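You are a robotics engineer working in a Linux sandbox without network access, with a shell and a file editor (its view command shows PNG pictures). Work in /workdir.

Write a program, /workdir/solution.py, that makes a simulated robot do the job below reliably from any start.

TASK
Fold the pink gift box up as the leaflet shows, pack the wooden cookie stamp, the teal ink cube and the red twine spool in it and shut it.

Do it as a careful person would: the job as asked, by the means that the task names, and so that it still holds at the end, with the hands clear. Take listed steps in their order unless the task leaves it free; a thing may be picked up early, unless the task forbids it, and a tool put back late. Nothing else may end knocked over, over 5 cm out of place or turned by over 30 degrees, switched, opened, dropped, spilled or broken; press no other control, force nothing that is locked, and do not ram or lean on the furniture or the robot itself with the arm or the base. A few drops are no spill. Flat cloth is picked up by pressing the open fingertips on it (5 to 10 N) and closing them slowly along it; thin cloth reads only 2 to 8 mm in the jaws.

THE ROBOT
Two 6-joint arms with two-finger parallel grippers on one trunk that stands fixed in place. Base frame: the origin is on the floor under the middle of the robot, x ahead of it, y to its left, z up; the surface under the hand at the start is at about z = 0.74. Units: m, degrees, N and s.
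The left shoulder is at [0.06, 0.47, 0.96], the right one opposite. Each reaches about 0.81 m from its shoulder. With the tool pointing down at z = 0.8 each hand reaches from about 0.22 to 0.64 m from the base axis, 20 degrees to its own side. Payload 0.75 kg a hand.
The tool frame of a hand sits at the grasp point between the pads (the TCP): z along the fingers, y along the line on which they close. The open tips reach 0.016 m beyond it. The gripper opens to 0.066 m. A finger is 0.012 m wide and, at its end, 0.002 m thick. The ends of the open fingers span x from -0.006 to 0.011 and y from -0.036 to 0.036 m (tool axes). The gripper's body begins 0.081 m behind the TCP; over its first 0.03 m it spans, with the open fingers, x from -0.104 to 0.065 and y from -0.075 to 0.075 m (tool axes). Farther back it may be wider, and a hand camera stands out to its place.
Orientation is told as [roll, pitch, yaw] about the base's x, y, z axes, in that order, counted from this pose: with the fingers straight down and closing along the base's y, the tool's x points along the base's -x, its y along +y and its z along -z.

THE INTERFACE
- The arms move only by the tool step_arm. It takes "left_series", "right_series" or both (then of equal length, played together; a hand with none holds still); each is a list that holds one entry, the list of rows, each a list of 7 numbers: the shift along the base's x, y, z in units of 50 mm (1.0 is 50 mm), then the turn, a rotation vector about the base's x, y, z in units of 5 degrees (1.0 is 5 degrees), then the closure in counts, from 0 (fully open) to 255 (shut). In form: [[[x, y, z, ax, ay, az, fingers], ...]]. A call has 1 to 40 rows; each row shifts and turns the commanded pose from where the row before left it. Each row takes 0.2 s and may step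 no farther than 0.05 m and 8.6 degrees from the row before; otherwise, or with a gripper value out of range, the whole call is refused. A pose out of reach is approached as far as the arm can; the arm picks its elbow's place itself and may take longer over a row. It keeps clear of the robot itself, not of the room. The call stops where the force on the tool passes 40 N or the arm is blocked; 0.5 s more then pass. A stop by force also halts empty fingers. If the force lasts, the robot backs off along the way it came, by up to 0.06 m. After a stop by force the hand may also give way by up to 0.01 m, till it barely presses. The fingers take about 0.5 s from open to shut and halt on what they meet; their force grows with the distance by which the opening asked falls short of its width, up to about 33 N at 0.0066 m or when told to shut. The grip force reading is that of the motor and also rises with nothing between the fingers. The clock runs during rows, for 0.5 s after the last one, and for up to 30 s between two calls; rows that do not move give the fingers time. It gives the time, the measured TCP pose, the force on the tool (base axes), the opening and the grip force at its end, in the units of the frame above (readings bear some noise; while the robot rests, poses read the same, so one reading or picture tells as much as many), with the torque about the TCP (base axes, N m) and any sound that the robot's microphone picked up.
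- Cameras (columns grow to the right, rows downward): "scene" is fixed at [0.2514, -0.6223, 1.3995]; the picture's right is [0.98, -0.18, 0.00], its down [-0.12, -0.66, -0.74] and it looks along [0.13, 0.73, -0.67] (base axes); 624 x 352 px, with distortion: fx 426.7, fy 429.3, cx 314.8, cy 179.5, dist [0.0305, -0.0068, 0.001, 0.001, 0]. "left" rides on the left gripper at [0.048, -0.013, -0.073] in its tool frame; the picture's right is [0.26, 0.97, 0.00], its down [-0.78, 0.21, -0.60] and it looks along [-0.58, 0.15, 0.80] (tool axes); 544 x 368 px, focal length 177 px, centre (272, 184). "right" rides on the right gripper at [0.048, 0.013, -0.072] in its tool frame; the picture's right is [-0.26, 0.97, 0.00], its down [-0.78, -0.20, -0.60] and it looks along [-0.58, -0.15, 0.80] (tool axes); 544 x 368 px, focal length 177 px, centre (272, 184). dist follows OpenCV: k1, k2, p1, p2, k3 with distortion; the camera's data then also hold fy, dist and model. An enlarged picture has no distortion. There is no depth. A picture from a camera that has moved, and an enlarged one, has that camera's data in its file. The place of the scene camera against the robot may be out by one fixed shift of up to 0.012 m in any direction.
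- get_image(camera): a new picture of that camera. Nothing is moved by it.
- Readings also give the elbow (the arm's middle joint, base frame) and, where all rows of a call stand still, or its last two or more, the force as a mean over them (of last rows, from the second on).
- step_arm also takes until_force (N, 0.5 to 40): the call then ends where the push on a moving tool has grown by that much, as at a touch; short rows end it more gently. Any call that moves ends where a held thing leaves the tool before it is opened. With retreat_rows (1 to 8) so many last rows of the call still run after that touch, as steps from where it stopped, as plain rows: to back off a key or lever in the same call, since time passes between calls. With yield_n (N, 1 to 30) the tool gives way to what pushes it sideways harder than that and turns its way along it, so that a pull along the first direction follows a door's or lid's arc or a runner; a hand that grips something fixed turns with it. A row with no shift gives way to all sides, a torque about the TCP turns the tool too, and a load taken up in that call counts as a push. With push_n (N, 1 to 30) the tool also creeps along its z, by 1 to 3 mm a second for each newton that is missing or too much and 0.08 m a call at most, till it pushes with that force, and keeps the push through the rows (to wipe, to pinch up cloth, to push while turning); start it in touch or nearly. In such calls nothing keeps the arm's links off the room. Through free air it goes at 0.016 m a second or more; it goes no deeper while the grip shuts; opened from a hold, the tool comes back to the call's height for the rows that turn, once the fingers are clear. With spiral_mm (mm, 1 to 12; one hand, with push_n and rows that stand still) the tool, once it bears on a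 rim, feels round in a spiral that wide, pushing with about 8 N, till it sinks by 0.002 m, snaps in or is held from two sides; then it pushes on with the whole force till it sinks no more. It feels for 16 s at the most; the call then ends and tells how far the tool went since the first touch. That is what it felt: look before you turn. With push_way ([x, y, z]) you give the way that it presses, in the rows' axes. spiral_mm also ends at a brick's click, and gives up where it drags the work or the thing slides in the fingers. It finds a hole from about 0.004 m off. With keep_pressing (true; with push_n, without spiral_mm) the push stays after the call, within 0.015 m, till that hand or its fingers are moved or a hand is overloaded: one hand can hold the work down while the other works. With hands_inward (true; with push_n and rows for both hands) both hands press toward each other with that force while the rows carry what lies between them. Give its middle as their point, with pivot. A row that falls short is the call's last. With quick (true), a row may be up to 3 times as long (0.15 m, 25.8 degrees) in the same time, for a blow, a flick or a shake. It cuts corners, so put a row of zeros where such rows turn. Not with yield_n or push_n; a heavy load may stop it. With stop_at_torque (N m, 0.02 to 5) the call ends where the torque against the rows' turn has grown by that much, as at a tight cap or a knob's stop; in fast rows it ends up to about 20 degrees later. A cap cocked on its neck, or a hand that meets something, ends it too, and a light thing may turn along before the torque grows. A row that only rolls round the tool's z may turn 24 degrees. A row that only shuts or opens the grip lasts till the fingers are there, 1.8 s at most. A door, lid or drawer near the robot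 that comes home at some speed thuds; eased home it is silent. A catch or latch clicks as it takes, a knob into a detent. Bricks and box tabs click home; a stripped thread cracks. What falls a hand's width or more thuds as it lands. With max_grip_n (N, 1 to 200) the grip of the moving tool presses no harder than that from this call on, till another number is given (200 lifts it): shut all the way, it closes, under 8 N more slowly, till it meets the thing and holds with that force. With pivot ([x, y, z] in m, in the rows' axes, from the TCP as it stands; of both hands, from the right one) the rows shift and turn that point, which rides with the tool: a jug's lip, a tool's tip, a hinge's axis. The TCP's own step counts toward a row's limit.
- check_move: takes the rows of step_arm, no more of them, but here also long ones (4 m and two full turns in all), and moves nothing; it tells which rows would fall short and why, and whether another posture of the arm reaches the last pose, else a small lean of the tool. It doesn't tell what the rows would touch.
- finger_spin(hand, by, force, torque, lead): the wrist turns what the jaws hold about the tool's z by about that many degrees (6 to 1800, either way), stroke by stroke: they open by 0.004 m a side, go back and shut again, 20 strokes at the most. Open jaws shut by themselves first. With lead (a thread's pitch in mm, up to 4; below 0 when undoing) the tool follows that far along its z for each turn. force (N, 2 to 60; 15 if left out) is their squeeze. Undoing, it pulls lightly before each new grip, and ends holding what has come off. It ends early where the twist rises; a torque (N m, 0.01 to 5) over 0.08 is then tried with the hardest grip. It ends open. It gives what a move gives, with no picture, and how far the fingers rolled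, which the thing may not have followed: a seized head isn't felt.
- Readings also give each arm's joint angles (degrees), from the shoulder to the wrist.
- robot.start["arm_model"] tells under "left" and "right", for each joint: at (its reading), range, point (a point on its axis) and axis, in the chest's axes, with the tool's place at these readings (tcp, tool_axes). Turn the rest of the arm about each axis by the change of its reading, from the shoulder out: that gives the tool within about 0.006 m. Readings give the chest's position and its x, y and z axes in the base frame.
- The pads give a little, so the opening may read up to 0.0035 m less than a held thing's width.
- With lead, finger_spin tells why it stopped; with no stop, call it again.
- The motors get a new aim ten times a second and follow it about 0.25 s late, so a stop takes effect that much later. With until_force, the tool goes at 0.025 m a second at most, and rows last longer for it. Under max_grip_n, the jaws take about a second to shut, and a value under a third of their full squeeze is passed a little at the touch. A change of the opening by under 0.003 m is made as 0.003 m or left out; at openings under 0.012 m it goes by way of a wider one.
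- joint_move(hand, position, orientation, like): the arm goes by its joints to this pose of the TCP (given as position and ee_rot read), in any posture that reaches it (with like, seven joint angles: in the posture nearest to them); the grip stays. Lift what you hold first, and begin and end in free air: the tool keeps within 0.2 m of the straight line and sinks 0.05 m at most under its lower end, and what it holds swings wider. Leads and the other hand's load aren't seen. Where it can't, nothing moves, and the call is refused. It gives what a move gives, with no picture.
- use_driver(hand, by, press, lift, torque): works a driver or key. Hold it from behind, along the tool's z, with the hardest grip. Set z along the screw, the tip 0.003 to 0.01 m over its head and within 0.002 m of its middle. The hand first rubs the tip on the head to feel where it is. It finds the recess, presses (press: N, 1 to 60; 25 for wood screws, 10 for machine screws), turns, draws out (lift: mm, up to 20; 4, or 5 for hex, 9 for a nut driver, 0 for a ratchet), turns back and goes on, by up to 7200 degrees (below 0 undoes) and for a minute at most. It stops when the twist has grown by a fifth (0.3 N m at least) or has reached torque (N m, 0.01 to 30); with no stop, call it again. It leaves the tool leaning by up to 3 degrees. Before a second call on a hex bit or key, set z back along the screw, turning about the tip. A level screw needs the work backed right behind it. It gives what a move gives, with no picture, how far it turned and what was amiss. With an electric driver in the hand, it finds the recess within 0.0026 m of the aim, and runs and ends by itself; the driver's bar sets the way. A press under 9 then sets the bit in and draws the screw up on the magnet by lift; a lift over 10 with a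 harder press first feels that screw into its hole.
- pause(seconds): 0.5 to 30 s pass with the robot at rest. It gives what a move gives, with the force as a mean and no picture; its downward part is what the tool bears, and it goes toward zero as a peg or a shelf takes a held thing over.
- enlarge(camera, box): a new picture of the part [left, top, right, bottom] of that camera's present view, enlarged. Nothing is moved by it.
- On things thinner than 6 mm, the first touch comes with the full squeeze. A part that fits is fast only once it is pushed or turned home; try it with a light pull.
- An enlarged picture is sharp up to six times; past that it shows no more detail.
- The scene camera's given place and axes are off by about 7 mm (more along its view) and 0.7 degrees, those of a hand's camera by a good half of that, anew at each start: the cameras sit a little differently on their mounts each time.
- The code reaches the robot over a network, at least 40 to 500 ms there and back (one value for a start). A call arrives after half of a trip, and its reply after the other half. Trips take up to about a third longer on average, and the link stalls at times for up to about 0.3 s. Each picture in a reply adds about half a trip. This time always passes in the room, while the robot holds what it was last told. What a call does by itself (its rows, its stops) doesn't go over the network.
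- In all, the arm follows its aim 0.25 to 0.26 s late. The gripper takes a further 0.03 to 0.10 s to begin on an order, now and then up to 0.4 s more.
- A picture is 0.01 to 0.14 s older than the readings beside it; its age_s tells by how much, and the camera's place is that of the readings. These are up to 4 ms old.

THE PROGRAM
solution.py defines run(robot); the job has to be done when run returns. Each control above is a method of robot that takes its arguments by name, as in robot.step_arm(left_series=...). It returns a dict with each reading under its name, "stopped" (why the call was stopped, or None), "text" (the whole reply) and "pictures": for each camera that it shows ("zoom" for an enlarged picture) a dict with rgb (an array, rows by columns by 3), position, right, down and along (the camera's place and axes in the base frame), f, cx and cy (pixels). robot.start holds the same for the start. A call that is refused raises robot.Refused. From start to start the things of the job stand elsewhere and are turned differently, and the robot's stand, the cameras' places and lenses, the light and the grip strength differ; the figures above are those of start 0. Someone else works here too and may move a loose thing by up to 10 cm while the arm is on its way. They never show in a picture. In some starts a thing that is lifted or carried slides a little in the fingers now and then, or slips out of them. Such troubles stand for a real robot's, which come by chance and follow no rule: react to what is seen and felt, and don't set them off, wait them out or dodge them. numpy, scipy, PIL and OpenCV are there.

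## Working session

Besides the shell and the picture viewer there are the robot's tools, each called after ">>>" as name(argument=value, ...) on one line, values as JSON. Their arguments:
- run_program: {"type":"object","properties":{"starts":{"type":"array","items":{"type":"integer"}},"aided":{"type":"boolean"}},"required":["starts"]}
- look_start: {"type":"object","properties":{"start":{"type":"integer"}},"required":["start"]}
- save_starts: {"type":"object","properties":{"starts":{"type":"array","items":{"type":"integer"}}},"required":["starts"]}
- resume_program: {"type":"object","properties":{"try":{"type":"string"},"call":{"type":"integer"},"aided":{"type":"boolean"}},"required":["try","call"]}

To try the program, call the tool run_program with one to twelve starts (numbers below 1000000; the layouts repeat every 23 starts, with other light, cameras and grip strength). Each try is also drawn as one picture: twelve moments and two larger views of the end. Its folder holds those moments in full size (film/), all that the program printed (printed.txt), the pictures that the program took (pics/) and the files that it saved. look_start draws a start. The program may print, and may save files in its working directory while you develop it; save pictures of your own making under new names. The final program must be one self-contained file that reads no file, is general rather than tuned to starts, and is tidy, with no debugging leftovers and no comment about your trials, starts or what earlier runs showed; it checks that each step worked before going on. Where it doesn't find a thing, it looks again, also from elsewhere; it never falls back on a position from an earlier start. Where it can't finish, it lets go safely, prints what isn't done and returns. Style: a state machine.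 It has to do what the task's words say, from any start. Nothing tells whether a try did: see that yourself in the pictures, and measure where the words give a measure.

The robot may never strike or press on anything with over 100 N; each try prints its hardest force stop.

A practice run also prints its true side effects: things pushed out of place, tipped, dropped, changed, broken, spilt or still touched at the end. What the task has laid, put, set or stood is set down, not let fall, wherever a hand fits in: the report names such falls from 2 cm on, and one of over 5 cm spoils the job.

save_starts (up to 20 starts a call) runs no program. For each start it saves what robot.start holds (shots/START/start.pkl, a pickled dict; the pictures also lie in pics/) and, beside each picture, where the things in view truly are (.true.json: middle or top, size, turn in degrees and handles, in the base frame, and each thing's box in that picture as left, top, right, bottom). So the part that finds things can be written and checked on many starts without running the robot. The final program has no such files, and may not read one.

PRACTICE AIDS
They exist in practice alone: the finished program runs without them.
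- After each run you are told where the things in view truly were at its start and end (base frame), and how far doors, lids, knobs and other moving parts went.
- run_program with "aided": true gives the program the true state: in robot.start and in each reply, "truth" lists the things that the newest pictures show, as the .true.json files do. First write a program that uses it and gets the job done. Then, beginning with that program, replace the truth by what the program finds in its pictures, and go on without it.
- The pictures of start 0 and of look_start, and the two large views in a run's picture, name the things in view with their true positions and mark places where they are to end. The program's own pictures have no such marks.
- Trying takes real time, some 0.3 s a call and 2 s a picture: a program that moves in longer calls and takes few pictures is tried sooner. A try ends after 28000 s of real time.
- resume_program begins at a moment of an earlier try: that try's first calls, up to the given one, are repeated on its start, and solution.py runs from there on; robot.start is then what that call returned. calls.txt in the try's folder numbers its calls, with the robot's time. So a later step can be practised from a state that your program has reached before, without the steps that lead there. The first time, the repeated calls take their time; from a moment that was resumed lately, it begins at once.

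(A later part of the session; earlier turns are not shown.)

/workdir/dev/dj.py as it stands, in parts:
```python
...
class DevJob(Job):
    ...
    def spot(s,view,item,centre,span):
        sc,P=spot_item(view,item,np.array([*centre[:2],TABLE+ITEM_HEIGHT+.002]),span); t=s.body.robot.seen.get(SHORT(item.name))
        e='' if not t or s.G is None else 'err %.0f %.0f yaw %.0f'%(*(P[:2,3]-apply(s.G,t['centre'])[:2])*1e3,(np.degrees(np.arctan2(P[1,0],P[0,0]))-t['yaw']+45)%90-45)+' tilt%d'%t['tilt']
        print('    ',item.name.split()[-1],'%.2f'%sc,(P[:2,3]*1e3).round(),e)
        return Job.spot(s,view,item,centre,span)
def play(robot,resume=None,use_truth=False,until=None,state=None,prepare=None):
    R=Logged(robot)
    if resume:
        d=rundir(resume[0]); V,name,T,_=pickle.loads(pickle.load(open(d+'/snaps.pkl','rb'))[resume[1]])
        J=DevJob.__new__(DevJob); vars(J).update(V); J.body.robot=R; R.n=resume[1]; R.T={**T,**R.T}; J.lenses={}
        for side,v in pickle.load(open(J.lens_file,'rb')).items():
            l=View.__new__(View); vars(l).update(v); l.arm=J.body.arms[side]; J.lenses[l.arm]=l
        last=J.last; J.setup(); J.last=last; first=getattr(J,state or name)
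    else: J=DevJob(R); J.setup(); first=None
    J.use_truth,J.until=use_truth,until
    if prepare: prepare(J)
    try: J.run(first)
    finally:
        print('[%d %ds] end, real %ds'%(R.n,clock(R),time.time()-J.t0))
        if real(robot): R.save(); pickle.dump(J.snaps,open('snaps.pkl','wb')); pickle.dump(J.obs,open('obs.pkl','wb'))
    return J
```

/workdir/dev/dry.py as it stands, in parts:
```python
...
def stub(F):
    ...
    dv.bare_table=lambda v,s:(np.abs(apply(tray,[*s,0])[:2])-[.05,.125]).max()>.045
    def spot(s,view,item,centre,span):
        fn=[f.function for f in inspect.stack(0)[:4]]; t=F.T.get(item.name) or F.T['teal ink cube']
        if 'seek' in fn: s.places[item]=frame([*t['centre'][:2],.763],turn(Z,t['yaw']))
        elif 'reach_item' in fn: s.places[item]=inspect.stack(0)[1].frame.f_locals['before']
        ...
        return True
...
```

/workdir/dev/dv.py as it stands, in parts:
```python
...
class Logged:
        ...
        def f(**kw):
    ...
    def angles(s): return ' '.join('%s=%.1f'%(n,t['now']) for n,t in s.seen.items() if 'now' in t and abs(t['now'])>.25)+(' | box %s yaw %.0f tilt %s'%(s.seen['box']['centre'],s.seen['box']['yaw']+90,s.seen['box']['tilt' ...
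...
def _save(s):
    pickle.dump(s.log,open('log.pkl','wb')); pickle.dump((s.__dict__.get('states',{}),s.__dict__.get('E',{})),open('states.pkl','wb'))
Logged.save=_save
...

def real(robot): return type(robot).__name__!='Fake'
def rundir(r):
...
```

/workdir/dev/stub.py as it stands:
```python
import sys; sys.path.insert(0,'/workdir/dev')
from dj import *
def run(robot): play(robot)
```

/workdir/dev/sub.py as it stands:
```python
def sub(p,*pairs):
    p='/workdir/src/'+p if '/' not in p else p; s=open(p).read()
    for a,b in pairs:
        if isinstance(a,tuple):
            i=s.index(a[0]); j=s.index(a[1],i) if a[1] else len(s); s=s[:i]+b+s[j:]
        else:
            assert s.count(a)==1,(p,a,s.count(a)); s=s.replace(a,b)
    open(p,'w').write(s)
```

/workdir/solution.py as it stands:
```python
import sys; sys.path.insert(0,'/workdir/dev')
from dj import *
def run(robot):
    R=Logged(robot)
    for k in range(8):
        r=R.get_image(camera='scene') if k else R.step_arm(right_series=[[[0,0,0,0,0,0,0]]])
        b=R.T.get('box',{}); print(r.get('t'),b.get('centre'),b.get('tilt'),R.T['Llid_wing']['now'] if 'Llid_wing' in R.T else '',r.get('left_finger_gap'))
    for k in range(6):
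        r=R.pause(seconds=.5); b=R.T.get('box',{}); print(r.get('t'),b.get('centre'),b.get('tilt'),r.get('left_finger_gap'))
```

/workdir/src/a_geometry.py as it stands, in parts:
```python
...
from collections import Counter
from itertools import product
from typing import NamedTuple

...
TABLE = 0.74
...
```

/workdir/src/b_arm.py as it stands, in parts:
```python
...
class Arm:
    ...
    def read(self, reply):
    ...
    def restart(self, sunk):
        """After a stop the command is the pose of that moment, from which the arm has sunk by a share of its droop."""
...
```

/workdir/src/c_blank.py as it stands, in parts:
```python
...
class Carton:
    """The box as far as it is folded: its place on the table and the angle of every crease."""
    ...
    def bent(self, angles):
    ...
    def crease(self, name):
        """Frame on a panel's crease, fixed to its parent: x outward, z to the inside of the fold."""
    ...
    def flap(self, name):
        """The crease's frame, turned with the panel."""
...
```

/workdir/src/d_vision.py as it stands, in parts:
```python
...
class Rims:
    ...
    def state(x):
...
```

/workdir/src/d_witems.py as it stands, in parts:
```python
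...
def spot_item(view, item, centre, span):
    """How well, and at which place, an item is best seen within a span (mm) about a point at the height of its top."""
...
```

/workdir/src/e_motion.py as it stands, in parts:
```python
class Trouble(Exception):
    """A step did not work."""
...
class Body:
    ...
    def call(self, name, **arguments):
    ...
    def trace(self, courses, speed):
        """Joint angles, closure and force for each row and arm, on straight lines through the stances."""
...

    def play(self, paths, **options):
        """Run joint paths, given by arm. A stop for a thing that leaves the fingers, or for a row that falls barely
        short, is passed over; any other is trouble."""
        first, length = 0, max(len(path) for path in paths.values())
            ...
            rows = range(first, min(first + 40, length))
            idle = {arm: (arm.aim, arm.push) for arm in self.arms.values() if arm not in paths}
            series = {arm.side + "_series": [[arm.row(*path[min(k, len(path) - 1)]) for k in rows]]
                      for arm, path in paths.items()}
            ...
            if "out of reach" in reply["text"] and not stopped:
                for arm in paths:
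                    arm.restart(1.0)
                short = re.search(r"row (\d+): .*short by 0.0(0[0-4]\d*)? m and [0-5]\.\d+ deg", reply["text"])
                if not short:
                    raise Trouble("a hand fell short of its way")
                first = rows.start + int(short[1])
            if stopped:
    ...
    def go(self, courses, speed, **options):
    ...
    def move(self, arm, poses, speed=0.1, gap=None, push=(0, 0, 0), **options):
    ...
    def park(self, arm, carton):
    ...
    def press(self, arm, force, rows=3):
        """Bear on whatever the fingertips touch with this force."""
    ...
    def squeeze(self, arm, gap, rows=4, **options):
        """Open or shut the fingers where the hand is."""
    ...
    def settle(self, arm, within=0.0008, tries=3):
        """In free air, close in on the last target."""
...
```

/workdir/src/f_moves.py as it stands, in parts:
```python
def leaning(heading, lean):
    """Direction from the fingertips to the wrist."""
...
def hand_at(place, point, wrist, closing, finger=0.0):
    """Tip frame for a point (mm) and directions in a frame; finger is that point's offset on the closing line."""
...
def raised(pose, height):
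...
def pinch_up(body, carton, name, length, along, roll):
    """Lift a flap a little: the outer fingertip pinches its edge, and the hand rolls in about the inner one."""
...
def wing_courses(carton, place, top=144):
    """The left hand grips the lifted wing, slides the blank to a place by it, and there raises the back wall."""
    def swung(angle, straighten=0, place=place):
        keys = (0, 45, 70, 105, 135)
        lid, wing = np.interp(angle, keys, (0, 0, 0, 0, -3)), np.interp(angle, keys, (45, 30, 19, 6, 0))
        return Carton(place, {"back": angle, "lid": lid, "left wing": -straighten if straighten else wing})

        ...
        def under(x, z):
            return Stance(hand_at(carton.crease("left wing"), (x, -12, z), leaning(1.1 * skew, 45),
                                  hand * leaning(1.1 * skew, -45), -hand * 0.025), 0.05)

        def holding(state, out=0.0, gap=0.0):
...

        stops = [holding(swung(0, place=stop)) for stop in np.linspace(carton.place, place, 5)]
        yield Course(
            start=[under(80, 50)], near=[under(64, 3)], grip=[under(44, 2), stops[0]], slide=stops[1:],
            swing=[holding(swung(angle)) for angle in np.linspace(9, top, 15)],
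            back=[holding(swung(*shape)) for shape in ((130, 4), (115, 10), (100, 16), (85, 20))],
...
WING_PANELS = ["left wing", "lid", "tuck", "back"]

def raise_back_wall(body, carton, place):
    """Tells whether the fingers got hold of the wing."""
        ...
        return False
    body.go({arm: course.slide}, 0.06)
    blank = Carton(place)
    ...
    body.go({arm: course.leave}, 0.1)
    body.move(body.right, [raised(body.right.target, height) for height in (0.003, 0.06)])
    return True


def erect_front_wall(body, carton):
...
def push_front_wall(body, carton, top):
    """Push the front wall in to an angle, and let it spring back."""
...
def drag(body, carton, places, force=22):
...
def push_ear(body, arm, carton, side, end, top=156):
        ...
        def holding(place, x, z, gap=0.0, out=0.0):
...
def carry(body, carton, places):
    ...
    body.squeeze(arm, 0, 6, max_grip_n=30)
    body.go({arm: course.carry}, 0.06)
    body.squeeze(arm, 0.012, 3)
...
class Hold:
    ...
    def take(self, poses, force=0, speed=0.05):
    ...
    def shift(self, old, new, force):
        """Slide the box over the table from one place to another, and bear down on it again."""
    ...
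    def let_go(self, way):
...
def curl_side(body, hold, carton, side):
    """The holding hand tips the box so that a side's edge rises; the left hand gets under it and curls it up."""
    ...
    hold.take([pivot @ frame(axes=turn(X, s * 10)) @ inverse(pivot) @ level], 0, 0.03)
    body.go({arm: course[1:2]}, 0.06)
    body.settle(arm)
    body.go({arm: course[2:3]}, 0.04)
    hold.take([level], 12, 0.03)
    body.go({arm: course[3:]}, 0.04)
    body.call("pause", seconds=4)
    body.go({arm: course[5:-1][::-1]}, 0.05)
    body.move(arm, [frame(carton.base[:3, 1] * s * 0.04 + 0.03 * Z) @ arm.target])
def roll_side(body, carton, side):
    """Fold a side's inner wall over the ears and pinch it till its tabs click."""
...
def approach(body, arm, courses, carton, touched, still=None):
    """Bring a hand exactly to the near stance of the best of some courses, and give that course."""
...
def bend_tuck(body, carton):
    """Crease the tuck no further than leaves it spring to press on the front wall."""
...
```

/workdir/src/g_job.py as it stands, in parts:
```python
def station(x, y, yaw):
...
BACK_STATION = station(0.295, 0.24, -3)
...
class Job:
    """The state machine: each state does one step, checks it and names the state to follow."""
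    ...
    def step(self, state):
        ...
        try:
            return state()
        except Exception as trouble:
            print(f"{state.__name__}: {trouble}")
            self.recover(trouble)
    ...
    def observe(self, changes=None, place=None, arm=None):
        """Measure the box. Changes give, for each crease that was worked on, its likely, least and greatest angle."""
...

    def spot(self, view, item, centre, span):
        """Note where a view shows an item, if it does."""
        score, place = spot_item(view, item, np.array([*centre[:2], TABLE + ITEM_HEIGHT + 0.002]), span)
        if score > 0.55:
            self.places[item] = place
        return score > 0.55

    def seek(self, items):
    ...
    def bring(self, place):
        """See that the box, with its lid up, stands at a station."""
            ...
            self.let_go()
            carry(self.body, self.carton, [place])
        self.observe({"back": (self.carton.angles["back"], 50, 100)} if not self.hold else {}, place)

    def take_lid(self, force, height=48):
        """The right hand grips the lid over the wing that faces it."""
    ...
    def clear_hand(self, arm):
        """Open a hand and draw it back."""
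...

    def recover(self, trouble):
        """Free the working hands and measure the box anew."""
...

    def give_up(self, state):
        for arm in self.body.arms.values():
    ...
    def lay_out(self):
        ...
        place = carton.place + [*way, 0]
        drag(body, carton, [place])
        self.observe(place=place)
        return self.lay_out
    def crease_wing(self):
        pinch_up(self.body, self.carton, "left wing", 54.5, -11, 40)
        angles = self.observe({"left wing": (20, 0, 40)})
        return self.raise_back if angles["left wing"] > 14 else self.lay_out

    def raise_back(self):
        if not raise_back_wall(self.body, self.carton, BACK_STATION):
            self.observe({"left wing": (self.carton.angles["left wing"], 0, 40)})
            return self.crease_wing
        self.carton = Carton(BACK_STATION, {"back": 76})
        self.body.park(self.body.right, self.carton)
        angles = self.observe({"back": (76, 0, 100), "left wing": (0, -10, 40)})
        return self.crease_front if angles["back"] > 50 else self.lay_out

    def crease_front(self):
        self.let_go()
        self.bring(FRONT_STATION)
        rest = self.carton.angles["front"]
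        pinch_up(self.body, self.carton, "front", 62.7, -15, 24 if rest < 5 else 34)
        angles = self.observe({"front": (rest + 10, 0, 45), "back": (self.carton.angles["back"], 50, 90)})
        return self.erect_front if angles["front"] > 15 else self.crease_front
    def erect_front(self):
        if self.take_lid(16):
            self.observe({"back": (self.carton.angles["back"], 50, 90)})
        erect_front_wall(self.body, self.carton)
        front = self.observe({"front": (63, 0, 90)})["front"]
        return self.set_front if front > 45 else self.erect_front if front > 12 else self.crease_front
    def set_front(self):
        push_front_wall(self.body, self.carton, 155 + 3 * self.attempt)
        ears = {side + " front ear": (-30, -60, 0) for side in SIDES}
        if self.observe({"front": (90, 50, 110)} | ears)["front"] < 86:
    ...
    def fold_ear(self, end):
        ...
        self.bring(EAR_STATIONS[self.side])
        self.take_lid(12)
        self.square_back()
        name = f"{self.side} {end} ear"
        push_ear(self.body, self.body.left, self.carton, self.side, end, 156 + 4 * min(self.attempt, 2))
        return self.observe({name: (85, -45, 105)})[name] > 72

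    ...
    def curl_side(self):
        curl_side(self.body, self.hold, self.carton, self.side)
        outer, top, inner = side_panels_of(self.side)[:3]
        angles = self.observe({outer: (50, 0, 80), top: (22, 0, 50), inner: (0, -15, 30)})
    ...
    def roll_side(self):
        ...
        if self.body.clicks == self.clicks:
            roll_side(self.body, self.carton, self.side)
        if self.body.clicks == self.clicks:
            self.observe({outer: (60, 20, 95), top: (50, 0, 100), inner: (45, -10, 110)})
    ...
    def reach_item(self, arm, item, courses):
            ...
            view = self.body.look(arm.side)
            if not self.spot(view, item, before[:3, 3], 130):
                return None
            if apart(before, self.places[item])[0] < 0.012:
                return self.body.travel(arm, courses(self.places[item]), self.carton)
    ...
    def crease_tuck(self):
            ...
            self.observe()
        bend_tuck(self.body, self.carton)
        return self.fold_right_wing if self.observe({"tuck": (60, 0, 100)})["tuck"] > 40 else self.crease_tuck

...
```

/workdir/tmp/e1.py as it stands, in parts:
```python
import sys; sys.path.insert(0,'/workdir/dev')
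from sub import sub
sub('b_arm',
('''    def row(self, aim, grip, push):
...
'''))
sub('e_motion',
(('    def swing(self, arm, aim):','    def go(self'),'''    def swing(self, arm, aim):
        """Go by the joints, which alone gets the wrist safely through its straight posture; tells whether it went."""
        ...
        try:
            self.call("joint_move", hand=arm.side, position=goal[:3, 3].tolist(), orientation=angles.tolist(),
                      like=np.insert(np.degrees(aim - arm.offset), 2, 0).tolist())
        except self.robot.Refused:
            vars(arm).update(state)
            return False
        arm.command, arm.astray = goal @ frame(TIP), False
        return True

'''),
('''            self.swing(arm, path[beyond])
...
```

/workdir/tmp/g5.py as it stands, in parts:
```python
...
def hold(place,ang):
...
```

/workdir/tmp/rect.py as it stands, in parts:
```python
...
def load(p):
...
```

```bash
cd /workdir; sed -i "s/sub('b_arm'/sub('b_arm.py'/; s/sub('e_motion'/sub('e_motion.py'/" tmp/e1.py; python3 tmp/e1.py; cat > tmp/e2.py <<'E'
import sys; sys.path.insert(0,'/workdir/dev')
from sub import sub
sub('e_motion.py',
('''            idle = {arm: (arm.aim, arm.push) for arm in self.arms.values() if arm not in paths}
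''',''),
('''                for arm in paths:
                    arm.restart(0.45)
                for arm, (aim, push) in idle.items():
                    arm.restart(1.0)
                    self.play({arm: [(aim, arm.grip, share * push) for share in (0.5, 1)]})
                if "left''','''                self.restart(paths)
                if "left'''),
('''    def swing(self, arm, aim):''','''    def restart(self, moving):
        """A stop drops the commands of both arms; one that stood still takes up its place and its push again."""
        idle = {arm: (arm.aim, arm.push) for arm in self.arms.values() if arm not in moving}
        for arm in self.arms.values():
            arm.restart(1.0 if arm in idle else 0.45)
        for arm, (aim, push) in idle.items():
            self.play({arm: [(aim, arm.grip, share * push) for share in (0.5, 1)]})

    def swing(self, arm, aim):'''),
('''            self.call("joint_move", hand=arm.side, position=goal[:3, 3].tolist(), orientation=angles.tolist(),
                      like=np.insert(np.degrees(aim - arm.offset), 2, 0).tolist())
''','''            reply = self.call("joint_move", hand=arm.side, position=goal[:3, 3].tolist(), orientation=angles.tolist(),
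                              like=np.insert(np.degrees(aim - arm.offset), 2, 0).tolist())
'''),
('''            return False
        arm.command''','''            return False
        if reply["stopped"]:
            self.restart([arm])
            raise Trouble("a hand was stopped on its way")
        arm.command'''))
sub('f_moves.py',
('''    """The left hand grips the lifted wing, slides the blank to a place by it, and there raises the back wall."""
''','''    """The left hand grips the lifted wing, slides the blank to a place by it, and there raises the back wall."""
    rest = carton.angles["back"] * (carton.angles["back"] > 12)
    wing = carton.bent({"left wing": carton.angles["left wing"] - 20 if rest else 0}).flap("left wing")

'''),
('''hand_at(carton.crease("left wing"), (x, -12, z), leaning(1.1 * skew, 45),
                                  hand * leaning(1.1 * skew, -45), -hand * 0.025), 0.05)''',
 '''hand_at(wing, (x, -12, z), leaning(1.1 * skew, 45), hand * leaning(1.1 * skew, -45),
                                  -hand * 0.025), 0.05)'''),
('holding(swung(0, place=stop))','holding(swung(rest, place=stop))'),
('np.linspace(9, top, 15)]','np.linspace(rest + 9, top, 15)]'),
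('''        lid, wing = np.interp(angle, keys, (0, 0, 0, 0, -3)), np.interp(angle, keys, (45, 30, 19, 6, 0))
        return Carton(place, {"back": angle, "lid": lid, "left wing": -straighten if straighten else wing})''',
'''        lid, bend = np.interp(angle, keys, (0, 0, 0, 0, -3)), np.interp(angle, keys, (45, 30, 19, 6, 0))
        return Carton(place, {"back": angle, "lid": lid, "left wing": -straighten if straighten else bend})'''),
(('def raise_back_wall(','    body.go({arm: course.slide}'),'''def grip_wing(body, carton, place):
    """Gives the course for raising the back wall at a place, if the fingers have got hold of the wing."""
    arm = body.left
    course = approach(body, arm, wing_courses(carton, place), carton, WING_PANELS, 4)
    body.go({arm: course.grip}, 0.04, max_grip_n=30)
    body.squeeze(arm, 0, 5)
    if arm.gap > 0.0012:
        return course
    body.go({arm: course.grip[:1] + course.near + course.start}, 0.06)


def raise_back_wall(body, course, place):
    arm = body.left
'''),
('''    body.move(body.right, [raised(body.right.target, height) for height in (0.003, 0.06)])
    return True
''','''    body.press(body.right, 0 * Z, 2)
    body.move(body.right, [raised(body.right.target, height) for height in (0.003, 0.06)])
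'''))
E
python3 tmp/e2.py; sed -n '/^def wing_courses/,/^def erect_front/p' src/f_moves.py
```

```text
def wing_courses(carton, place, top=144):
    """The left hand grips the lifted wing, slides the blank to a place by it, and there raises the back wall."""
    rest = carton.angles["back"] * (carton.angles["back"] > 12)
    wing = carton.bent({"left wing": carton.angles["left wing"] - 20 if rest else 0}).flap("left wing")

    def swung(angle, straighten=0, place=place):
        keys = (0, 45, 70, 105, 135)
        lid, bend = np.interp(angle, keys, (0, 0, 0, 0, -3)), np.interp(angle, keys, (45, 30, 19, 6, 0))
        return Carton(place, {"back": angle, "lid": lid, "left wing": -straighten if straighten else bend})

    resting = Carton(place, {"back": 78, "left wing": -3})
    for skew, hand in product((-18, -9, 0), (1, -1)):
        def under(x, z):
            return Stance(hand_at(wing, (x, -12, z), leaning(1.1 * skew, 45), hand * leaning(1.1 * skew, -45),
                                  -hand * 0.025), 0.05)

        def holding(state, out=0.0, gap=0.0):
            pose = hand_at(state.flap("left wing"), (36, -12, 0), turn(Z, skew) @ X, hand * Z)
            return Stance(backed(pose, out), gap)

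        stops = [holding(swung(rest, place=stop)) for stop in np.linspace(carton.place, place, 5)]
        yield Course(
            start=[under(80, 50)], near=[under(64, 3)], grip=[under(44, 2), stops[0]], slide=stops[1:],
            swing=[holding(swung(angle)) for angle in np.linspace(rest + 9, top, 15)],
            back=[holding(swung(*shape)) for shape in ((130, 4), (115, 10), (100, 16), (85, 20))],
            rest=[holding(resting)], leave=[holding(resting, out, 0.04) for out in (0, 0.04)])


WING_PANELS = ["left wing", "lid", "tuck", "back"]


def grip_wing(body, carton, place):
    """Gives the course for raising the back wall at a place, if the fingers have got hold of the wing."""
    arm = body.left
    course = approach(body, arm, wing_courses(carton, place), carton, WING_PANELS, 4)
    body.go({arm: course.grip}, 0.04, max_grip_n=30)
    body.squeeze(arm, 0, 5)
    if arm.gap > 0.0012:
        return course
    body.go({arm: course.grip[:1] + course.near + course.start}, 0.06)


def raise_back_wall(body, course, place):
    arm = body.left
    body.go({arm: course.slide}, 0.06)
    blank = Carton(place)
    blank.coming = [blank.bent({"back": angle}) for angle in range(70, 151, 10)]
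    hold_down(body, blank, "right")
    body.go({arm: course.swing}, 0.06)
    body.call("pause", seconds=5)
    body.go({arm: course.back}, 0.06)
    body.call("pause", seconds=2)
    body.go({arm: course.rest}, 0.06)
    body.squeeze(arm, 0.04, 3)
    body.go({arm: course.leave}, 0.1)
    body.press(body.right, 0 * Z, 2)
    body.move(body.right, [raised(body.right.target, height) for height in (0.003, 0.06)])


def erect_front_wall(body, carton):
```

```bash
cd /workdir; for f in runs/08[34]_*/printed.txt runs/075*/printed.txt; do awk '/^\[[0-9]+ [0-9]+s\]/{s=$3} /left the tool/{h=($0~/right hand/)?"R":"L"; print s,h}' $f; done | sort | uniq -c; for f in runs/08[34]_*/printed.txt; do awk '/^\[[0-9]+ [0-9]+s\]/{s=$3; if(s==p) print "repeat",s; p=s} /REACH/{print "reach",s} /force on the tool/{print "force",s} /cost [0-9]/{print "cost",s} /route/{print "route",s}' $f; done | sort | uniq -c
```

```text
      2 crease_front L
     15 crease_wing L
      1 raise_back L
     13 roll_side L
      3 shut_lid L
     11 cost fold_back_ear
      4 cost raise_back
      1 cost shut_lid
      4 cost stow_item
      2 force raise_back
      1 reach raise_back
      1 reach roll_side
     12 repeat crease_front
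      1 repeat curl_side
      7 repeat fetch_item
      9 repeat lay_out
     10 repeat raise_back
      1 repeat roll_side
     11 repeat square_walls
      1 repeat stow_item
```

```bash
cd /workdir; cat > tmp/e3.py <<'E'
import sys; sys.path.insert(0,'/workdir/dev')
from sub import sub
sub('a_geometry.py',('from itertools import product\n','from contextlib import contextmanager\nfrom itertools import product\n'))
sub('e_motion.py',
('''    def play(self, paths, **options):
        """Run joint paths, given by arm. A stop for a thing that leaves the fingers, or for a row that falls barely
        short, is passed over; any other is trouble."""''',
'''    def play(self, paths, keep=False, **options):
        """Run joint paths, given by arm. A stop is passed over where a row falls barely short, or where a thing
        leaves fingers that are not to keep it; any other is trouble."""'''),
('''                    raise Trouble("a hand was stopped on its way")
                first =''','''                    raise Trouble("a hand was stopped on its way")
                if keep:
                    raise Trouble("the fingers have lost their hold")
                first ='''))
sub('f_moves.py',
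('body.go({arm: course.slide}, 0.06)','body.go({arm: course.slide}, 0.06, keep=True)'),
('body.go({arm: course.swing}, 0.06)','body.go({arm: course.swing}, 0.06, keep=True)'),
('body.go({arm: course.carry}, 0.06)','body.go({arm: course.carry}, 0.06, keep=True)'))
sub('g_job.py',
('''        try:
            return state()
''','''        try:
            if self.hold and self.hold.arm.gap < 0.001:
                self.let_go()
            return state()
'''),
('''    def spot(self, view, item, centre, span):
        """Note where a view shows an item, if it does."""
        score, place = spot_item(view, item, np.array([*centre[:2], TABLE + ITEM_HEIGHT + 0.002]), span)
        if score > 0.55:
            self.places[item] = place
        return score > 0.55
''','''    def spot(self, view, item, centre, span, least=0.55):
        """Note where a view shows an item, if it does."""
        score, place = spot_item(view, item, np.array([*centre[:2], TABLE + ITEM_HEIGHT + 0.002]), span)
        if score > least:
            self.places[item] = place
        return score > least
'''),
('''            if not self.spot(view, item, before[:3, 3], 130):
                return None
''','''            if not (self.spot(view, item, before[:3, 3], 130) or self.spot(view, item, before[:3, 3], 3, 0.28)):
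                return None
'''),
(('    def recover(self','    def give_up'),'''    def free_hands(self):
        for arm in self.body.arms.values():
            if arm not in self.wing_holds and not (self.hold and arm is self.hold.arm):
                self.clear_hand(arm)

    @contextmanager
    def handwork(self):
        """Trouble at the work frees the hands; the state's own check then tells how far the work has got."""
        try:
            yield
        except Moved:
            raise
        except Trouble as trouble:
            print(f"{self.stage[0]}: {trouble}")
            self.free_hands()

    def recover(self, trouble):
        """Free the working hands and measure the box anew."""
        try:
            if not isinstance(trouble, Moved):
                self.free_hands()
            if len(self.lenses) == 2:
                arm = self.body.right if self.body.left in self.wing_holds else self.body.left
                self.observe(arm=arm)
        except Exception as further:
            print(f"recovering: {further}")

'''),
('''            carry(self.body, self.carton, [place])
''','''            with self.handwork():
                carry(self.body, self.carton, [place])
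'''),
('''        drag(body, carton, [place])
''','''        with self.handwork():
            drag(body, carton, [place])
'''),
('''        pinch_up(self.body, self.carton, "left wing", 54.5, -11, 40)
''','''        with self.handwork():
            pinch_up(self.body, self.carton, "left wing", 54.5, -11, 40)
'''),
(('    def raise_back(self','    def crease_front'),'''    def raise_back(self):
        course = grip_wing(self.body, self.carton, BACK_STATION)
        if course:
            self.carton = Carton(BACK_STATION, {"back": 76})
            with self.handwork():
                raise_back_wall(self.body, course, BACK_STATION)
            self.body.park(self.body.right, self.carton)
        angles = self.observe({"back": (self.carton.angles["back"], 0, 100), "left wing": (0 if course else 20, -10, 40)})
        if angles["back"] > 66 - 8 * self.attempt:
            return self.crease_front
        return self.raise_back if angles["back"] > 12 else self.lay_out

'''),
('''        pinch_up(self.body, self.carton, "front", 62.7, -15, 24 if rest < 5 else 34)
''','''        with self.handwork():
            pinch_up(self.body, self.carton, "front", 62.7, -15, 24 if rest < 5 else 34)
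'''),
('''        erect_front_wall(self.body, self.carton)
''','''        with self.handwork():
            erect_front_wall(self.body, self.carton)
'''),
('''        push_front_wall(self.body, self.carton, 155 + 3 * self.attempt)
''','''        self.take_lid(16)
        with self.handwork():
            push_front_wall(self.body, self.carton, 155 + 3 * self.attempt)
'''),
('''        push_ear(self.body, self.body.left, self.carton, self.side, end, 156 + 4 * min(self.attempt, 2))
''','''        with self.handwork():
            push_ear(self.body, self.body.left, self.carton, self.side, end, 156 + 4 * min(self.attempt, 2))
'''),
('''        curl_side(self.body, self.hold, self.carton, self.side)
''','''        self.take_lid(12)
        with self.handwork():
            curl_side(self.body, self.hold, self.carton, self.side)
'''),
('''            roll_side(self.body, self.carton, self.side)
''','''            with self.handwork():
                roll_side(self.body, self.carton, self.side)
'''),
('''        bend_tuck(self.body, self.carton)
''','''        with self.handwork():
            bend_tuck(self.body, self.carton)
'''))
E
python3 tmp/e3.py; grep -n "bring\b" src/g_job.py; grep -h -A1 "raise_back$" runs/08[34]_*/printed.txt runs/075*/printed.txt| grep " B=" | cut -c1-90
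```

```text
134:    def bring(self, place):
287:        self.bring(FRONT_STATION)
313:        self.bring(EAR_STATIONS[self.side])
337:        self.bring(ROLL_STATIONS[self.side])
416:        self.bring(ROLL_STATIONS["right"])
429:        self.bring(ROLL_STATIONS["right"])
     B=75 Lw=-3 |293 238 -2  ~ 0.97 err -0.1 -0.3 0.0  chk 0.90/221
     B=75 Lw=-3 |292 238 -1  ~ 0.98 err 0.3 1.3 -0.1  chk 0.88/264
     B=75 Lw=-3 |293 239 -3  ~ 0.95 err 0.2 0.4 -0.0  chk 0.89/202
     B=68 lid=5 Lw=-2 |295 244 -3  ~ 0.97 err -0.9 -0.6 -0.1  chk 0.86/238
     B=74 Lw=-3 |292 243 -2  ~ 0.96 err 0.5 -1.0 -0.0  chk 0.91/226
     B=76 Lw=-3 |297 237 -2  ~ 0.97 err -0.4 0.0 0.0  chk 0.92/310
     B=75 Lw=-3 |292 237 -3  ~ 0.97 err -1.3 3.4 -0.1  chk 0.90/237
     B=75 Lw=-3 |294 242 -2  ~ 0.97 err 0.0 -0.5 -0.0  chk 0.90/260
     B=75 Lw=-3 |294 242 -3  ~ 0.97 err -0.5 -2.1 0.0  chk 0.90/240
     B=75 Lw=-3 |294 239 -3  ~ 0.96 err -0.1 0.6 -0.2  chk 0.91/292
     B=74 Lw=-3 |293 236 -1  ~ 0.96 err -0.3 -0.3 -0.0  chk 0.91/285
     B=76 Lw=-3 |293 244 -3  ~ 0.95 err -1.0 -1.2 0.1  chk 0.89/199
     B=77 Lw=-2 |297 244 -4  ~ 0.98 err -1.1 0.3 -0.0  chk 0.91/237
     B=74 Lw=-3 |291 242 -2  ~ 0.98 err 0.4 1.3 -0.0  chk 0.88/259
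     B=75 Lw=-3 |293 241 -2  ~ 0.95 err 0.7 0.4 0.1  chk 0.89/219
     B=76 Lw=-3 |294 241 -2  ~ 0.97 err 0.1 -0.0 -0.1  chk 0.91/222
     B=74 Lw=-3 |294 242 -3  ~ 0.98 err -1.2 -1.1 0.1  chk 0.90/220
```

```bash
cd /workdir; cat > tmp/e4.py <<'E'
import sys; sys.path.insert(0,'/workdir/dev')
from sub import sub
sub('g_job.py',
('''        if angles["back"] > 66 - 8 * self.attempt:
            return self.crease_front
        return self.raise_back if angles["back"] > 12 else self.lay_out
''','''        if angles["back"] > 62 - 6 * self.attempt:
            return self.crease_front
        return self.raise_back if angles["back"] > 12 else self.crease_wing
'''),
(('    def bring(self','    def take_lid'),'''    def bring(self, place):
        """See that the box, with its lid up, stands at a station."""
        for _ in range(3):
            off = np.abs(self.carton.place - place)
            if off[:2].max() < 0.022 and off[2] < np.radians(7):
                break
            if self.hold and off[2] < np.radians(45):
                self.hold.shift(self.carton.place, place, 12)
            else:
                self.let_go()
                with self.handwork():
                    carry(self.body, self.carton, [place])
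            self.observe({"back": (self.carton.angles["back"], 50, 100)} if not self.hold else {}, place)

'''))
sub('f_moves.py',
('''    body.go({arm: course[1:2]}, 0.06)
    body.settle(arm)
    body.go({arm: course[2:3]}, 0.04)
    hold.take([level], 12, 0.03)
''','''    try:
        body.go({arm: course[1:2]}, 0.06)
        body.settle(arm)
        body.go({arm: course[2:3]}, 0.04)
    finally:
        hold.take([level], 12, 0.03)
'''))
sub('/workdir/dev/dj.py',
('''    def spot(s,view,item,centre,span):
''','''    def spot(s,view,item,centre,span,least=.55):
'''),
('return Job.spot(s,view,item,centre,span)','return Job.spot(s,view,item,centre,span,least)'),
('''def play(robot,resume=None,use_truth=False,until=None,state=None,prepare=None):
    R=Logged(robot)
''','''class Tee:
    "everything goes to trace.txt, only anomalies to the run's output"
    def __init__(s): s.out=sys.stdout; s.f=open('trace.txt','w'); s.buf=''; s.n=0
    def write(s,t):
        s.f.write(t); s.f.flush(); s.buf+=t
        while '\\n' in s.buf:
            l,s.buf=s.buf.split('\\n',1)
            if re.search(r'^[a-z_ ]+: |Not done|The box is|force on the tool|blocked|end, real|Error',l):
                s.n+=1
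                if s.n<8 or 'end, real' in l or 'Not done' in l: s.out.write(l[:110]+'\\n')
    def flush(s): s.out.flush()
def play(robot,resume=None,use_truth=False,until=None,state=None,prepare=None,quiet=False):
    R=Logged(robot)
    if quiet and real(robot): sys.stdout=Tee()
'''))
sub('/workdir/dev/dry.py',('def spot(s,view,item,centre,span):','def spot(s,view,item,centre,span,least=0):'))
sub('/workdir/dev/dv.py',
('''    pickle.dump(s.log,open('log.pkl','wb')); pickle.dump((s.__dict__''','''    for k in range(0,len(s.log),150): pickle.dump(s.log[k:k+150],open('log%02d.pkl'%(k//150),'wb'))
    pickle.dump((s.__dict__'''),
('def real(robot):','''def load_log(d): return [l for f in sorted(glob.glob(d+'/log*.pkl')) for l in pickle.load(open(f,'rb'))]
def real(robot):'''))
E
python3 tmp/e4.py; sed -i 's/play(robot)/play(robot,quiet=True)/' dev/stub.py; grep -n "log.pkl" dev/*.py | cut -c1-170
```

```text
dev/at.py:4:a=sys.argv[1:]; d=glob.glob('/workdir/runs/%03d_*'%int(a[0]))[0]; S,E=pickle.load(open(d+'/states.pkl','rb')); log=pickle.load(open(d+'/log.pkl','rb')); n0=mi
dev/calls.py:4:a=sys.argv[1:]; side=a[0]; run=a[2] if len(a)>2 else lastrun(); log=pickle.load(open(run+'/log.pkl','rb'))
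dev/contact.py:5:log=pickle.load(open((a[4] if len(a)>4 else lastrun())+'/log.pkl','rb'))
dev/dv.py:21:    def save(s): pickle.dump(s.log,open('log.pkl','wb'))
dev/dv.py:27:    log=pickle.load(open(run+'/log.pkl','rb'))
dev/errs.py:4:a=sys.argv[1:]; d=glob.glob('/workdir/runs/%03d_*'%int(a[0]))[0]; S,E=pickle.load(open(d+'/states.pkl','rb')); log=pickle.load(open(d+'/log.pkl','rb')); n0=
dev/hist.py:4:d=rundir(sys.argv[1]); log=pickle.load(open(d+'/log.pkl','rb')); S,_=pickle.load(open(d+'/states.pkl','rb')); n0=min(S)-1
dev/itemeval.py:5:    d=rundir(run); S,_=pickle.load(open(d+'/states.pkl','rb')); log=pickle.load(open(d+'/log.pkl','rb')); n0=min(S)-1
dev/lab.py:73:    def save(s): pickle.dump(s.log,open('log.pkl','wb'))
dev/moves.py:4:d=rundir(sys.argv[1]); log=pickle.load(open(d+'/log.pkl','rb')); S,_=pickle.load(open(d+'/states.pkl','rb')); n0=min(S)-1
dev/ot.py:6:    d=rundir(run); S,_=pickle.load(open(d+'/states.pkl','rb')); log=pickle.load(open(d+'/log.pkl','rb')); n0=min(S)-1
dev/parts.py:4:a=sys.argv[1:]; d=glob.glob('/workdir/runs/%03d_*'%int(a[0]))[0]; S,E=pickle.load(open(d+'/states.pkl','rb')); log=pickle.load(open(d+'/log.pkl','rb')); n0
dev/rolls.py:5:    if int(os.path.basename(d)[:3])<int(sys.argv[1]) or not os.path.exists(d+'/log.pkl') or not os.path.exists(d+'/states.pkl'): continue
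dev/rolls.py:6:    log=pickle.load(open(d+'/log.pkl','rb')); S,_=pickle.load(open(d+'/states.pkl','rb')); n0=min(S)-1; A=dict(pickle.loads(S[n0+1])[1]); low={s:True for s
dev/rowchk.py:4:d=rundir(sys.argv[1]); n=int(sys.argv[2]); log=pickle.load(open(d+'/log.pkl','rb')); S,_=pickle.load(open(d+'/states.pkl','rb')); n0=min(S)-1
dev/tabplot.py:5:    f=d+'/log.pkl'
dev/tabs.py:8:    log=pickle.load(open(rundir(run)+'/log.pkl','rb')); clicked={}
dev/tip.py:10:    d=rundir(sys.argv[1]); side=sys.argv[2]; log=pickle.load(open(d+'/log.pkl','rb')); S,_=pickle.load(open(d+'/states.pkl','rb')); n0=min(S)-1
dev/vt.py:8:    d=glob.glob('/workdir/runs/%03d_*'%run)[0]; S,E=pickle.load(open(d+'/states.pkl','rb')); log=pickle.load(open(d+'/log.pkl','rb')); n0=min(S)-1
dev/wingchk.py:3:d=rundir(sys.argv[1]); log=pickle.load(open(d+'/log.pkl','rb')); S,_=pickle.load(open(d+'/states.pkl','rb')); n0=min(S)-1
```

```bash
cd /workdir; sed -i "s/pickle.load(open(d+'\/log.pkl','rb'))/load_log(d)/; s/pickle.load(open(run+'\/log.pkl','rb'))/load_log(run)/; s/pickle.load(open(rundir(run)+'\/log.pkl','rb'))/load_log(rundir(run))/; s/os.path.exists(d+'\/log.pkl')/glob.glob(d+'\/log*.pkl')/" dev/{at,calls,errs,hist,itemeval,moves,ot,parts,rolls,rowchk,tabs,tip,vt,wingchk,dv}.py; cat > dev/build.sh <<'E'
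#!/bin/bash
cd /workdir; python3 - <<'P'
import glob,re
s='\n\n'.join(open(f).read().strip('\n')+'\n' for f in sorted(glob.glob('src/[a-x]_*.py')))
open('solution.py','w').write(s)
P
python3 -m py_compile solution.py && wc -l solution.py
E
chmod +x dev/build.sh; time python3 dev/dry.py 3 2>&1 | grep -v "^    " | tail -40 | cut -c1-150 | tr '\n' ';'
```

```text
== layout 3;[0 0s] find_box;[6 5s] calibrate;[55 100s] find_items;[59 107s] lay_out;[71 126s] lay_out;[71 126s] crease_wing;[87 154s] raise_back;[112 215s] crease_front;[140 264s] crease_front;[156 289s] erect_front;[178 330s] set_front;[190 360s] fold_back_ear;[208 400s] fold_front_ear;[220 431s] curl_side;[233 467s] square_walls;[239 475s] roll_side;[263 519s] fold_back_ear;[291 578s] fold_front_ear;  cost 0.9 left ['right front ear'] post 0.04 (d0.53 pitch50 slack23) right back ear/fing32@10:1 front/fing64@8:4;[299 599s] curl_side;[311 627s] square_walls;[311 627s] roll_side;[320 640s] fetch_item;[337 674s] stow_item;[354 705s] fetch_item;[371 736s] stow_item;[388 768s] fetch_item;[405 800s] stow_item;[422 832s] crease_tuck;[455 882s] fold_right_wing;[469 908s] fold_left_wing;[482 931s] shut_lid;[505 977s] check_lid;The box is packed and shut.;[509 985s] end, real 41s;
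real	0m42.194s
user	0m42.092s
sys	0m0.199s
```

```bash
cd /workdir; cp dev/stub.py solution.py; rm -rf keep/src_086; cp -r src keep/src_086
```

```text
(no output)
```

>>> run_program(starts=[11,14,23,24,26,27,28,29,31,35,40,41], aided=true)

```text
start 11: the program ran to its end; ended at 1234 s after 634 calls; force stops 0; side effects: none; picture: runs/086_start11/film.png
truly, at the start (base frame, m): pink gift box middle [0.273, 0.188, 0.741], turned -60.0 degrees; wooden cookie stamp middle [0.409, -0.237, 0.753], turned -63.0 degrees; pink gift box inside top [0.276, 0.19, 0.743], turned -60.0 degrees; teal ink cube middle [0.476, -0.203, 0.753], turned -63.0 degrees; red twine spool middle [0.543, -0.169, 0.753], turned -63.0 degrees; pink gift box back wall middle [0.351, 0.233, 0.741], turned to -0.0 degrees (shut 90.0, open 0.0); pink gift box right back ear middle [0.408, 0.132, 0.741], turned to 0.0 degrees (shut 90.0, open 0.0); pink gift box right inner wall middle [0.37, 0.02, 0.741], turned to 0.0 degrees (shut 90.0, open 0.0); narrow kit tray middle [0.476, -0.203, 0.745], turned -63.0 degrees; pink gift box lid middle [0.428, 0.278, 0.741], turned to -0.0 degrees (shut 90.0, open 0.0); pink gift box right lid wing middle [0.481, 0.187, 0.741], turned to 0.0 degrees (shut 90.0, open 0.0); pink gift box right outer wall middle [0.335, 0.08, 0.741], turned to -0.0 degrees (shut 90.0, open 0.0); pink gift box right wall top middle [0.353, 0.05, 0.741], turned to 0.0 degrees (shut 90.0, open 0.0); pink gift box right front ear middle [0.254, 0.043, 0.741], turned to -0.0 degrees (shut 90.0, open 0.0); pink gift box left back ear middle [0.292, 0.333, 0.741], turned to 0.0 degrees (shut 90.0, open 0.0); pink gift box left lid wing middle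 [0.376, 0.369, 0.741], turned to 0.0 degrees (shut 90.0, open 0.0)
truly, at the end (base frame, m): pink gift box right wall top middle [0.382, 0.315, 0.805], turned to 84.6 degrees (shut 90.0, open 0.0); pink gift box right outer wall middle [0.383, 0.318, 0.773], turned to 89.6 degrees (shut 90.0, open 0.0); pink gift box right inner wall middle [0.382, 0.311, 0.774], turned to 94.7 degrees (shut 90.0, open 0.0); pink gift box lid middle [0.368, 0.226, 0.802], turned to 91.5 degrees (shut 90.0, open 0.0); pink gift box back wall middle [0.311, 0.234, 0.773], turned to 90.8 degrees (shut 90.0, open 0.0); pink gift box front wall middle [0.428, 0.217, 0.773], turned to 89.3 degrees (shut 90.0, open 0.0); narrow kit tray middle [0.475, -0.204, 0.745], turned -63.0 degrees; pink gift box left wall top middle [0.356, 0.136, 0.805], turned to 82.9 degrees (shut 90.0, open 0.0); pink gift box left lid wing middle [0.357, 0.15, 0.779], turned to 103.3 degrees (shut 90.0, open 0.0); pink gift box left outer wall middle [0.355, 0.133, 0.773], turned to 89.6 degrees (shut 90.0, open 0.0)
truly, parts that move: pink gift box back wall turns from 90 (shut) to 0 (open) degrees: -0 at the start, -0.1 to 91.2 on the way, 90.8 at the end; pink gift box right back ear turns from 90 (shut) to 0 (open) degrees: 0 at the start, -1.8 to 154.1 on the way, 89.5 at the end; pink gift box right inner wall turns from 90 (shut) to 0 (open) degrees: 0 at the start, 0 to 113 on the way, 94.7 at the end; pink gift box lid turns from 90 (shut) to 0 (open) degrees: -0 at the start, -0.3 to 91.5 on the way, 91.5 at the end; pink gift box right lid wing turns from 90 (shut) to 0 (open) degrees: 0 at the start, -1 to 172 on the way, 103.2 at the end; pink gift box right outer wall turns from 90 (shut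) to 0 (open) degrees: -0 at the start, -0.1 to 90.5 on the way, 89.6 at the end; pink gift box right wall top turns from 90 (shut) to 0 (open) degrees: 0 at the start, -0.2 to 99.3 on the way, 84.6 at the end; pink gift box right front ear turns from 90 (shut) to 0 (open) degrees: -0 at the start, -47.3 to 149.2 on the way, 89.5 at the end
The box is packed and shut.
[634 1233s] end, real 1320s

start 14: the program ran to its end; ended at 1341 s after 636 calls; force stops 0; side effects: none; picture: runs/086_start14/film.png
truly, at the start (base frame, m): pink gift box middle [0.318, 0.168, 0.741], turned -100.0 degrees; wooden cookie stamp middle [0.483, -0.255, 0.753], turned 5.0 degrees; pink gift box inside top [0.322, 0.167, 0.743], turned -100.0 degrees; teal ink cube middle [0.477, -0.18, 0.753], turned 5.0 degrees; red twine spool middle [0.471, -0.105, 0.753], turned 5.0 degrees; narrow kit tray middle [0.477, -0.18, 0.745], turned 5.0 degrees; pink gift box right inner wall middle [0.284, -0.023, 0.741], turned to 0.0 degrees (shut 90.0, open 0.0); pink gift box right back ear middle [0.385, 0.038, 0.741], turned to 0.0 degrees (shut 90.0, open 0.0); pink gift box right wall top middle [0.29, 0.011, 0.741], turned to 0.0 degrees (shut 90.0, open 0.0); pink gift box right lid wing middle [0.477, 0.032, 0.741], turned to 0.0 degrees (shut 90.0, open 0.0); pink gift box right outer wall middle [0.296, 0.045, 0.741], turned to -0.0 degrees (shut 90.0, open 0.0); pink gift box front wall middle [0.229, 0.184, 0.741], turned to 0.0 degrees (shut 90.0, open 0.0); pink gift box back wall middle [0.407, 0.152, 0.741], turned to -0.0 degrees (shut 90.0, open 0.0); pink gift box left outer wall middle [0.34, 0.291, 0.741], turned to -0.0 degrees (shut 90.0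, open 0.0); pink gift box right front ear middle [0.21, 0.069, 0.741], turned to -0.0 degrees (shut 90.0, open 0.0); pink gift box left front ear middle [0.251, 0.298, 0.741], turned to -0.0 degrees (shut 90.0, open 0.0)
truly, at the end (base frame, m): pink gift box right wall top middle [0.384, 0.309, 0.805], turned to 89.3 degrees (shut 90.0, open 0.0); pink gift box right lid wing middle [0.381, 0.296, 0.779], turned to 103.3 degrees (shut 90.0, open 0.0); pink gift box right outer wall middle [0.385, 0.312, 0.773], turned to 89.6 degrees (shut 90.0, open 0.0); pink gift box right inner wall middle [0.384, 0.305, 0.774], turned to 90.1 degrees (shut 90.0, open 0.0); pink gift box lid middle [0.369, 0.22, 0.802], turned to 91.3 degrees (shut 90.0, open 0.0); pink gift box back wall middle [0.312, 0.23, 0.773], turned to 91.0 degrees (shut 90.0, open 0.0); pink gift box front wall middle [0.428, 0.21, 0.773], turned to 89.4 degrees (shut 90.0, open 0.0); narrow kit tray middle [0.475, -0.18, 0.745], turned 4.0 degrees; pink gift box left wall top middle [0.355, 0.131, 0.805], turned to 84.0 degrees (shut 90.0, open 0.0); pink gift box left inner wall middle [0.356, 0.135, 0.774], turned to 95.3 degrees (shut 90.0, open 0.0); pink gift box left outer wall middle [0.354, 0.128, 0.773], turned to 89.6 degrees (shut 90.0, open 0.0)
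truly, parts that move: pink gift box right inner wall turns from 90 (shut) to 0 (open) degrees: 0 at the start, 0 to 113.3 on the way, 90.1 at the end; pink gift box right back ear turns from 90 (shut) to 0 (open) degrees: 0 at the start, -1.3 to 150.5 on the way, 89.5 at the end; pink gift box right wall top turns from 90 (shut) to 0 (open) degrees: 0 at the start, -0.3 to 99.6 on the way, 89.3 at the end; pink gift box right lid wing turns from 90 (shut) to 0 (open) degrees: 0 at the start, -0.2 to 172 on the way, 103.3 at the end; pink gift box right outer wall turns from 90 (shut) to 0 (open) degrees: -0 at the start, -0 to 90.4 on the way, 89.6 at the end; pink gift box front wall turns from 90 (shut) to 0 (open) degrees: 0 at the start, 0 to 154.2 on the way, 89.4 at the end; pink gift box back wall turns from 90 (shut) to 0 (open) degrees: -0 at the start, -0 to 91.2 on the way, 91 at the end; pink gift box left outer wall turns from 90 (shut) to 0 (open) degrees: -0 at the start, -0.4 to 90.6 on the way, 89.6 at the end
The box is packed and shut.
[636 1340s] end, real 1441s

start 23: the program ran to its end; ended at 1344 s after 641 calls; force stops 0; side effects: none; picture: runs/086_start23/film.png
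truly, at the start (base frame, m): pink gift box middle [0.318, 0.237, 0.741], turned -115.0 degrees; wooden cookie stamp middle [0.461, -0.267, 0.753], turned 33.0 degrees; pink gift box inside top [0.322, 0.235, 0.743], turned -115.0 degrees; teal ink cube middle [0.42, -0.205, 0.753], turned 33.0 degrees; red twine spool middle [0.378, -0.142, 0.753], turned 33.0 degrees; pink gift box back wall middle [0.4, 0.198, 0.741], turned to -0.0 degrees (shut 90.0, open 0.0); pink gift box right back ear middle [0.349, 0.093, 0.741], turned to 0.0 degrees (shut 90.0, open 0.0); narrow kit tray middle [0.42, -0.205, 0.745], turned 33.0 degrees; pink gift box lid middle [0.481, 0.16, 0.741], turned to -0.0 degrees (shut 90.0, open 0.0); pink gift box right outer wall middle [0.265, 0.124, 0.741], turned to -0.0 degrees (shut 90.0, open 0.0); pink gift box left back ear middle [0.448, 0.304, 0.741], turned to 0.0 degrees (shut 90.0, open 0.0); pink gift box right lid wing middle [0.436, 0.064, 0.741], turned to 0.0 degrees (shut 90.0, open 0.0); pink gift box right wall top middle [0.25, 0.092, 0.741], turned to 0.0 degrees (shut 90.0, open 0.0); pink gift box front wall middle [0.237, 0.275, 0.741], turned to 0.0 degrees (shut 90.0, open 0.0); pink gift box left outer wall middle [0.372, 0.35, 0.741], turned to -0.0 degrees (shut 90.0, open 0.0); pink gift box left lid wing middle [0.526, 0.255, 0.741], turned to 0.0 degrees (shut 90.0, open 0.0)
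truly, at the end (base frame, m): pink gift box right wall top middle [0.388, 0.307, 0.805], turned to 80.7 degrees (shut 90.0, open 0.0); pink gift box right lid wing middle [0.384, 0.294, 0.779], turned to 103.3 degrees (shut 90.0, open 0.0); pink gift box right outer wall middle [0.388, 0.31, 0.773], turned to 89.6 degrees (shut 90.0, open 0.0); pink gift box right inner wall middle [0.387, 0.303, 0.775], turned to 98.6 degrees (shut 90.0, open 0.0); pink gift box lid middle [0.371, 0.218, 0.802], turned to 91.5 degrees (shut 90.0, open 0.0); pink gift box back wall middle [0.314, 0.228, 0.773], turned to 90.8 degrees (shut 90.0, open 0.0); narrow kit tray middle [0.419, -0.205, 0.745], turned 33.0 degrees; pink gift box front wall middle [0.43, 0.208, 0.773], turned to 89.3 degrees (shut 90.0, open 0.0); pink gift box left wall top middle [0.356, 0.129, 0.805], turned to 84.4 degrees (shut 90.0, open 0.0); pink gift box left inner wall middle [0.357, 0.133, 0.774], turned to 95.0 degrees (shut 90.0, open 0.0); pink gift box left outer wall middle [0.356, 0.126, 0.773], turned to 89.6 degrees (shut 90.0, open 0.0)
truly, parts that move: pink gift box back wall turns from 90 (shut) to 0 (open) degrees: -0 at the start, -0 to 91.2 on the way, 90.8 at the end; pink gift box right back ear turns from 90 (shut) to 0 (open) degrees: 0 at the start, -0.5 to 155.1 on the way, 89.5 at the end; pink gift box lid turns from 90 (shut) to 0 (open) degrees: -0 at the start, -0.7 to 91.5 on the way, 91.5 at the end; pink gift box right outer wall turns from 90 (shut) to 0 (open) degrees: -0 at the start, -0.1 to 90.5 on the way, 89.6 at the end; pink gift box left back ear turns from 90 (shut) to 0 (open) degrees: 0 at the start, -0.4 to 162.2 on the way, 89.5 at the end; pink gift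 box right lid wing turns from 90 (shut) to 0 (open) degrees: 0 at the start, -1.6 to 172 on the way, 103.3 at the end; pink gift box right wall top turns from 90 (shut) to 0 (open) degrees: 0 at the start, -0.4 to 99.8 on the way, 80.7 at the end; pink gift box front wall turns from 90 (shut) to 0 (open) degrees: 0 at the start, 0 to 154.2 on the way, 89.3 at the end
The box is packed and shut.
[641 1343s] end, real 1452s

start 24: the program ran to its end; ended at 1386 s after 655 calls; force stops 0; side effects: none; picture: runs/086_start24/film.png
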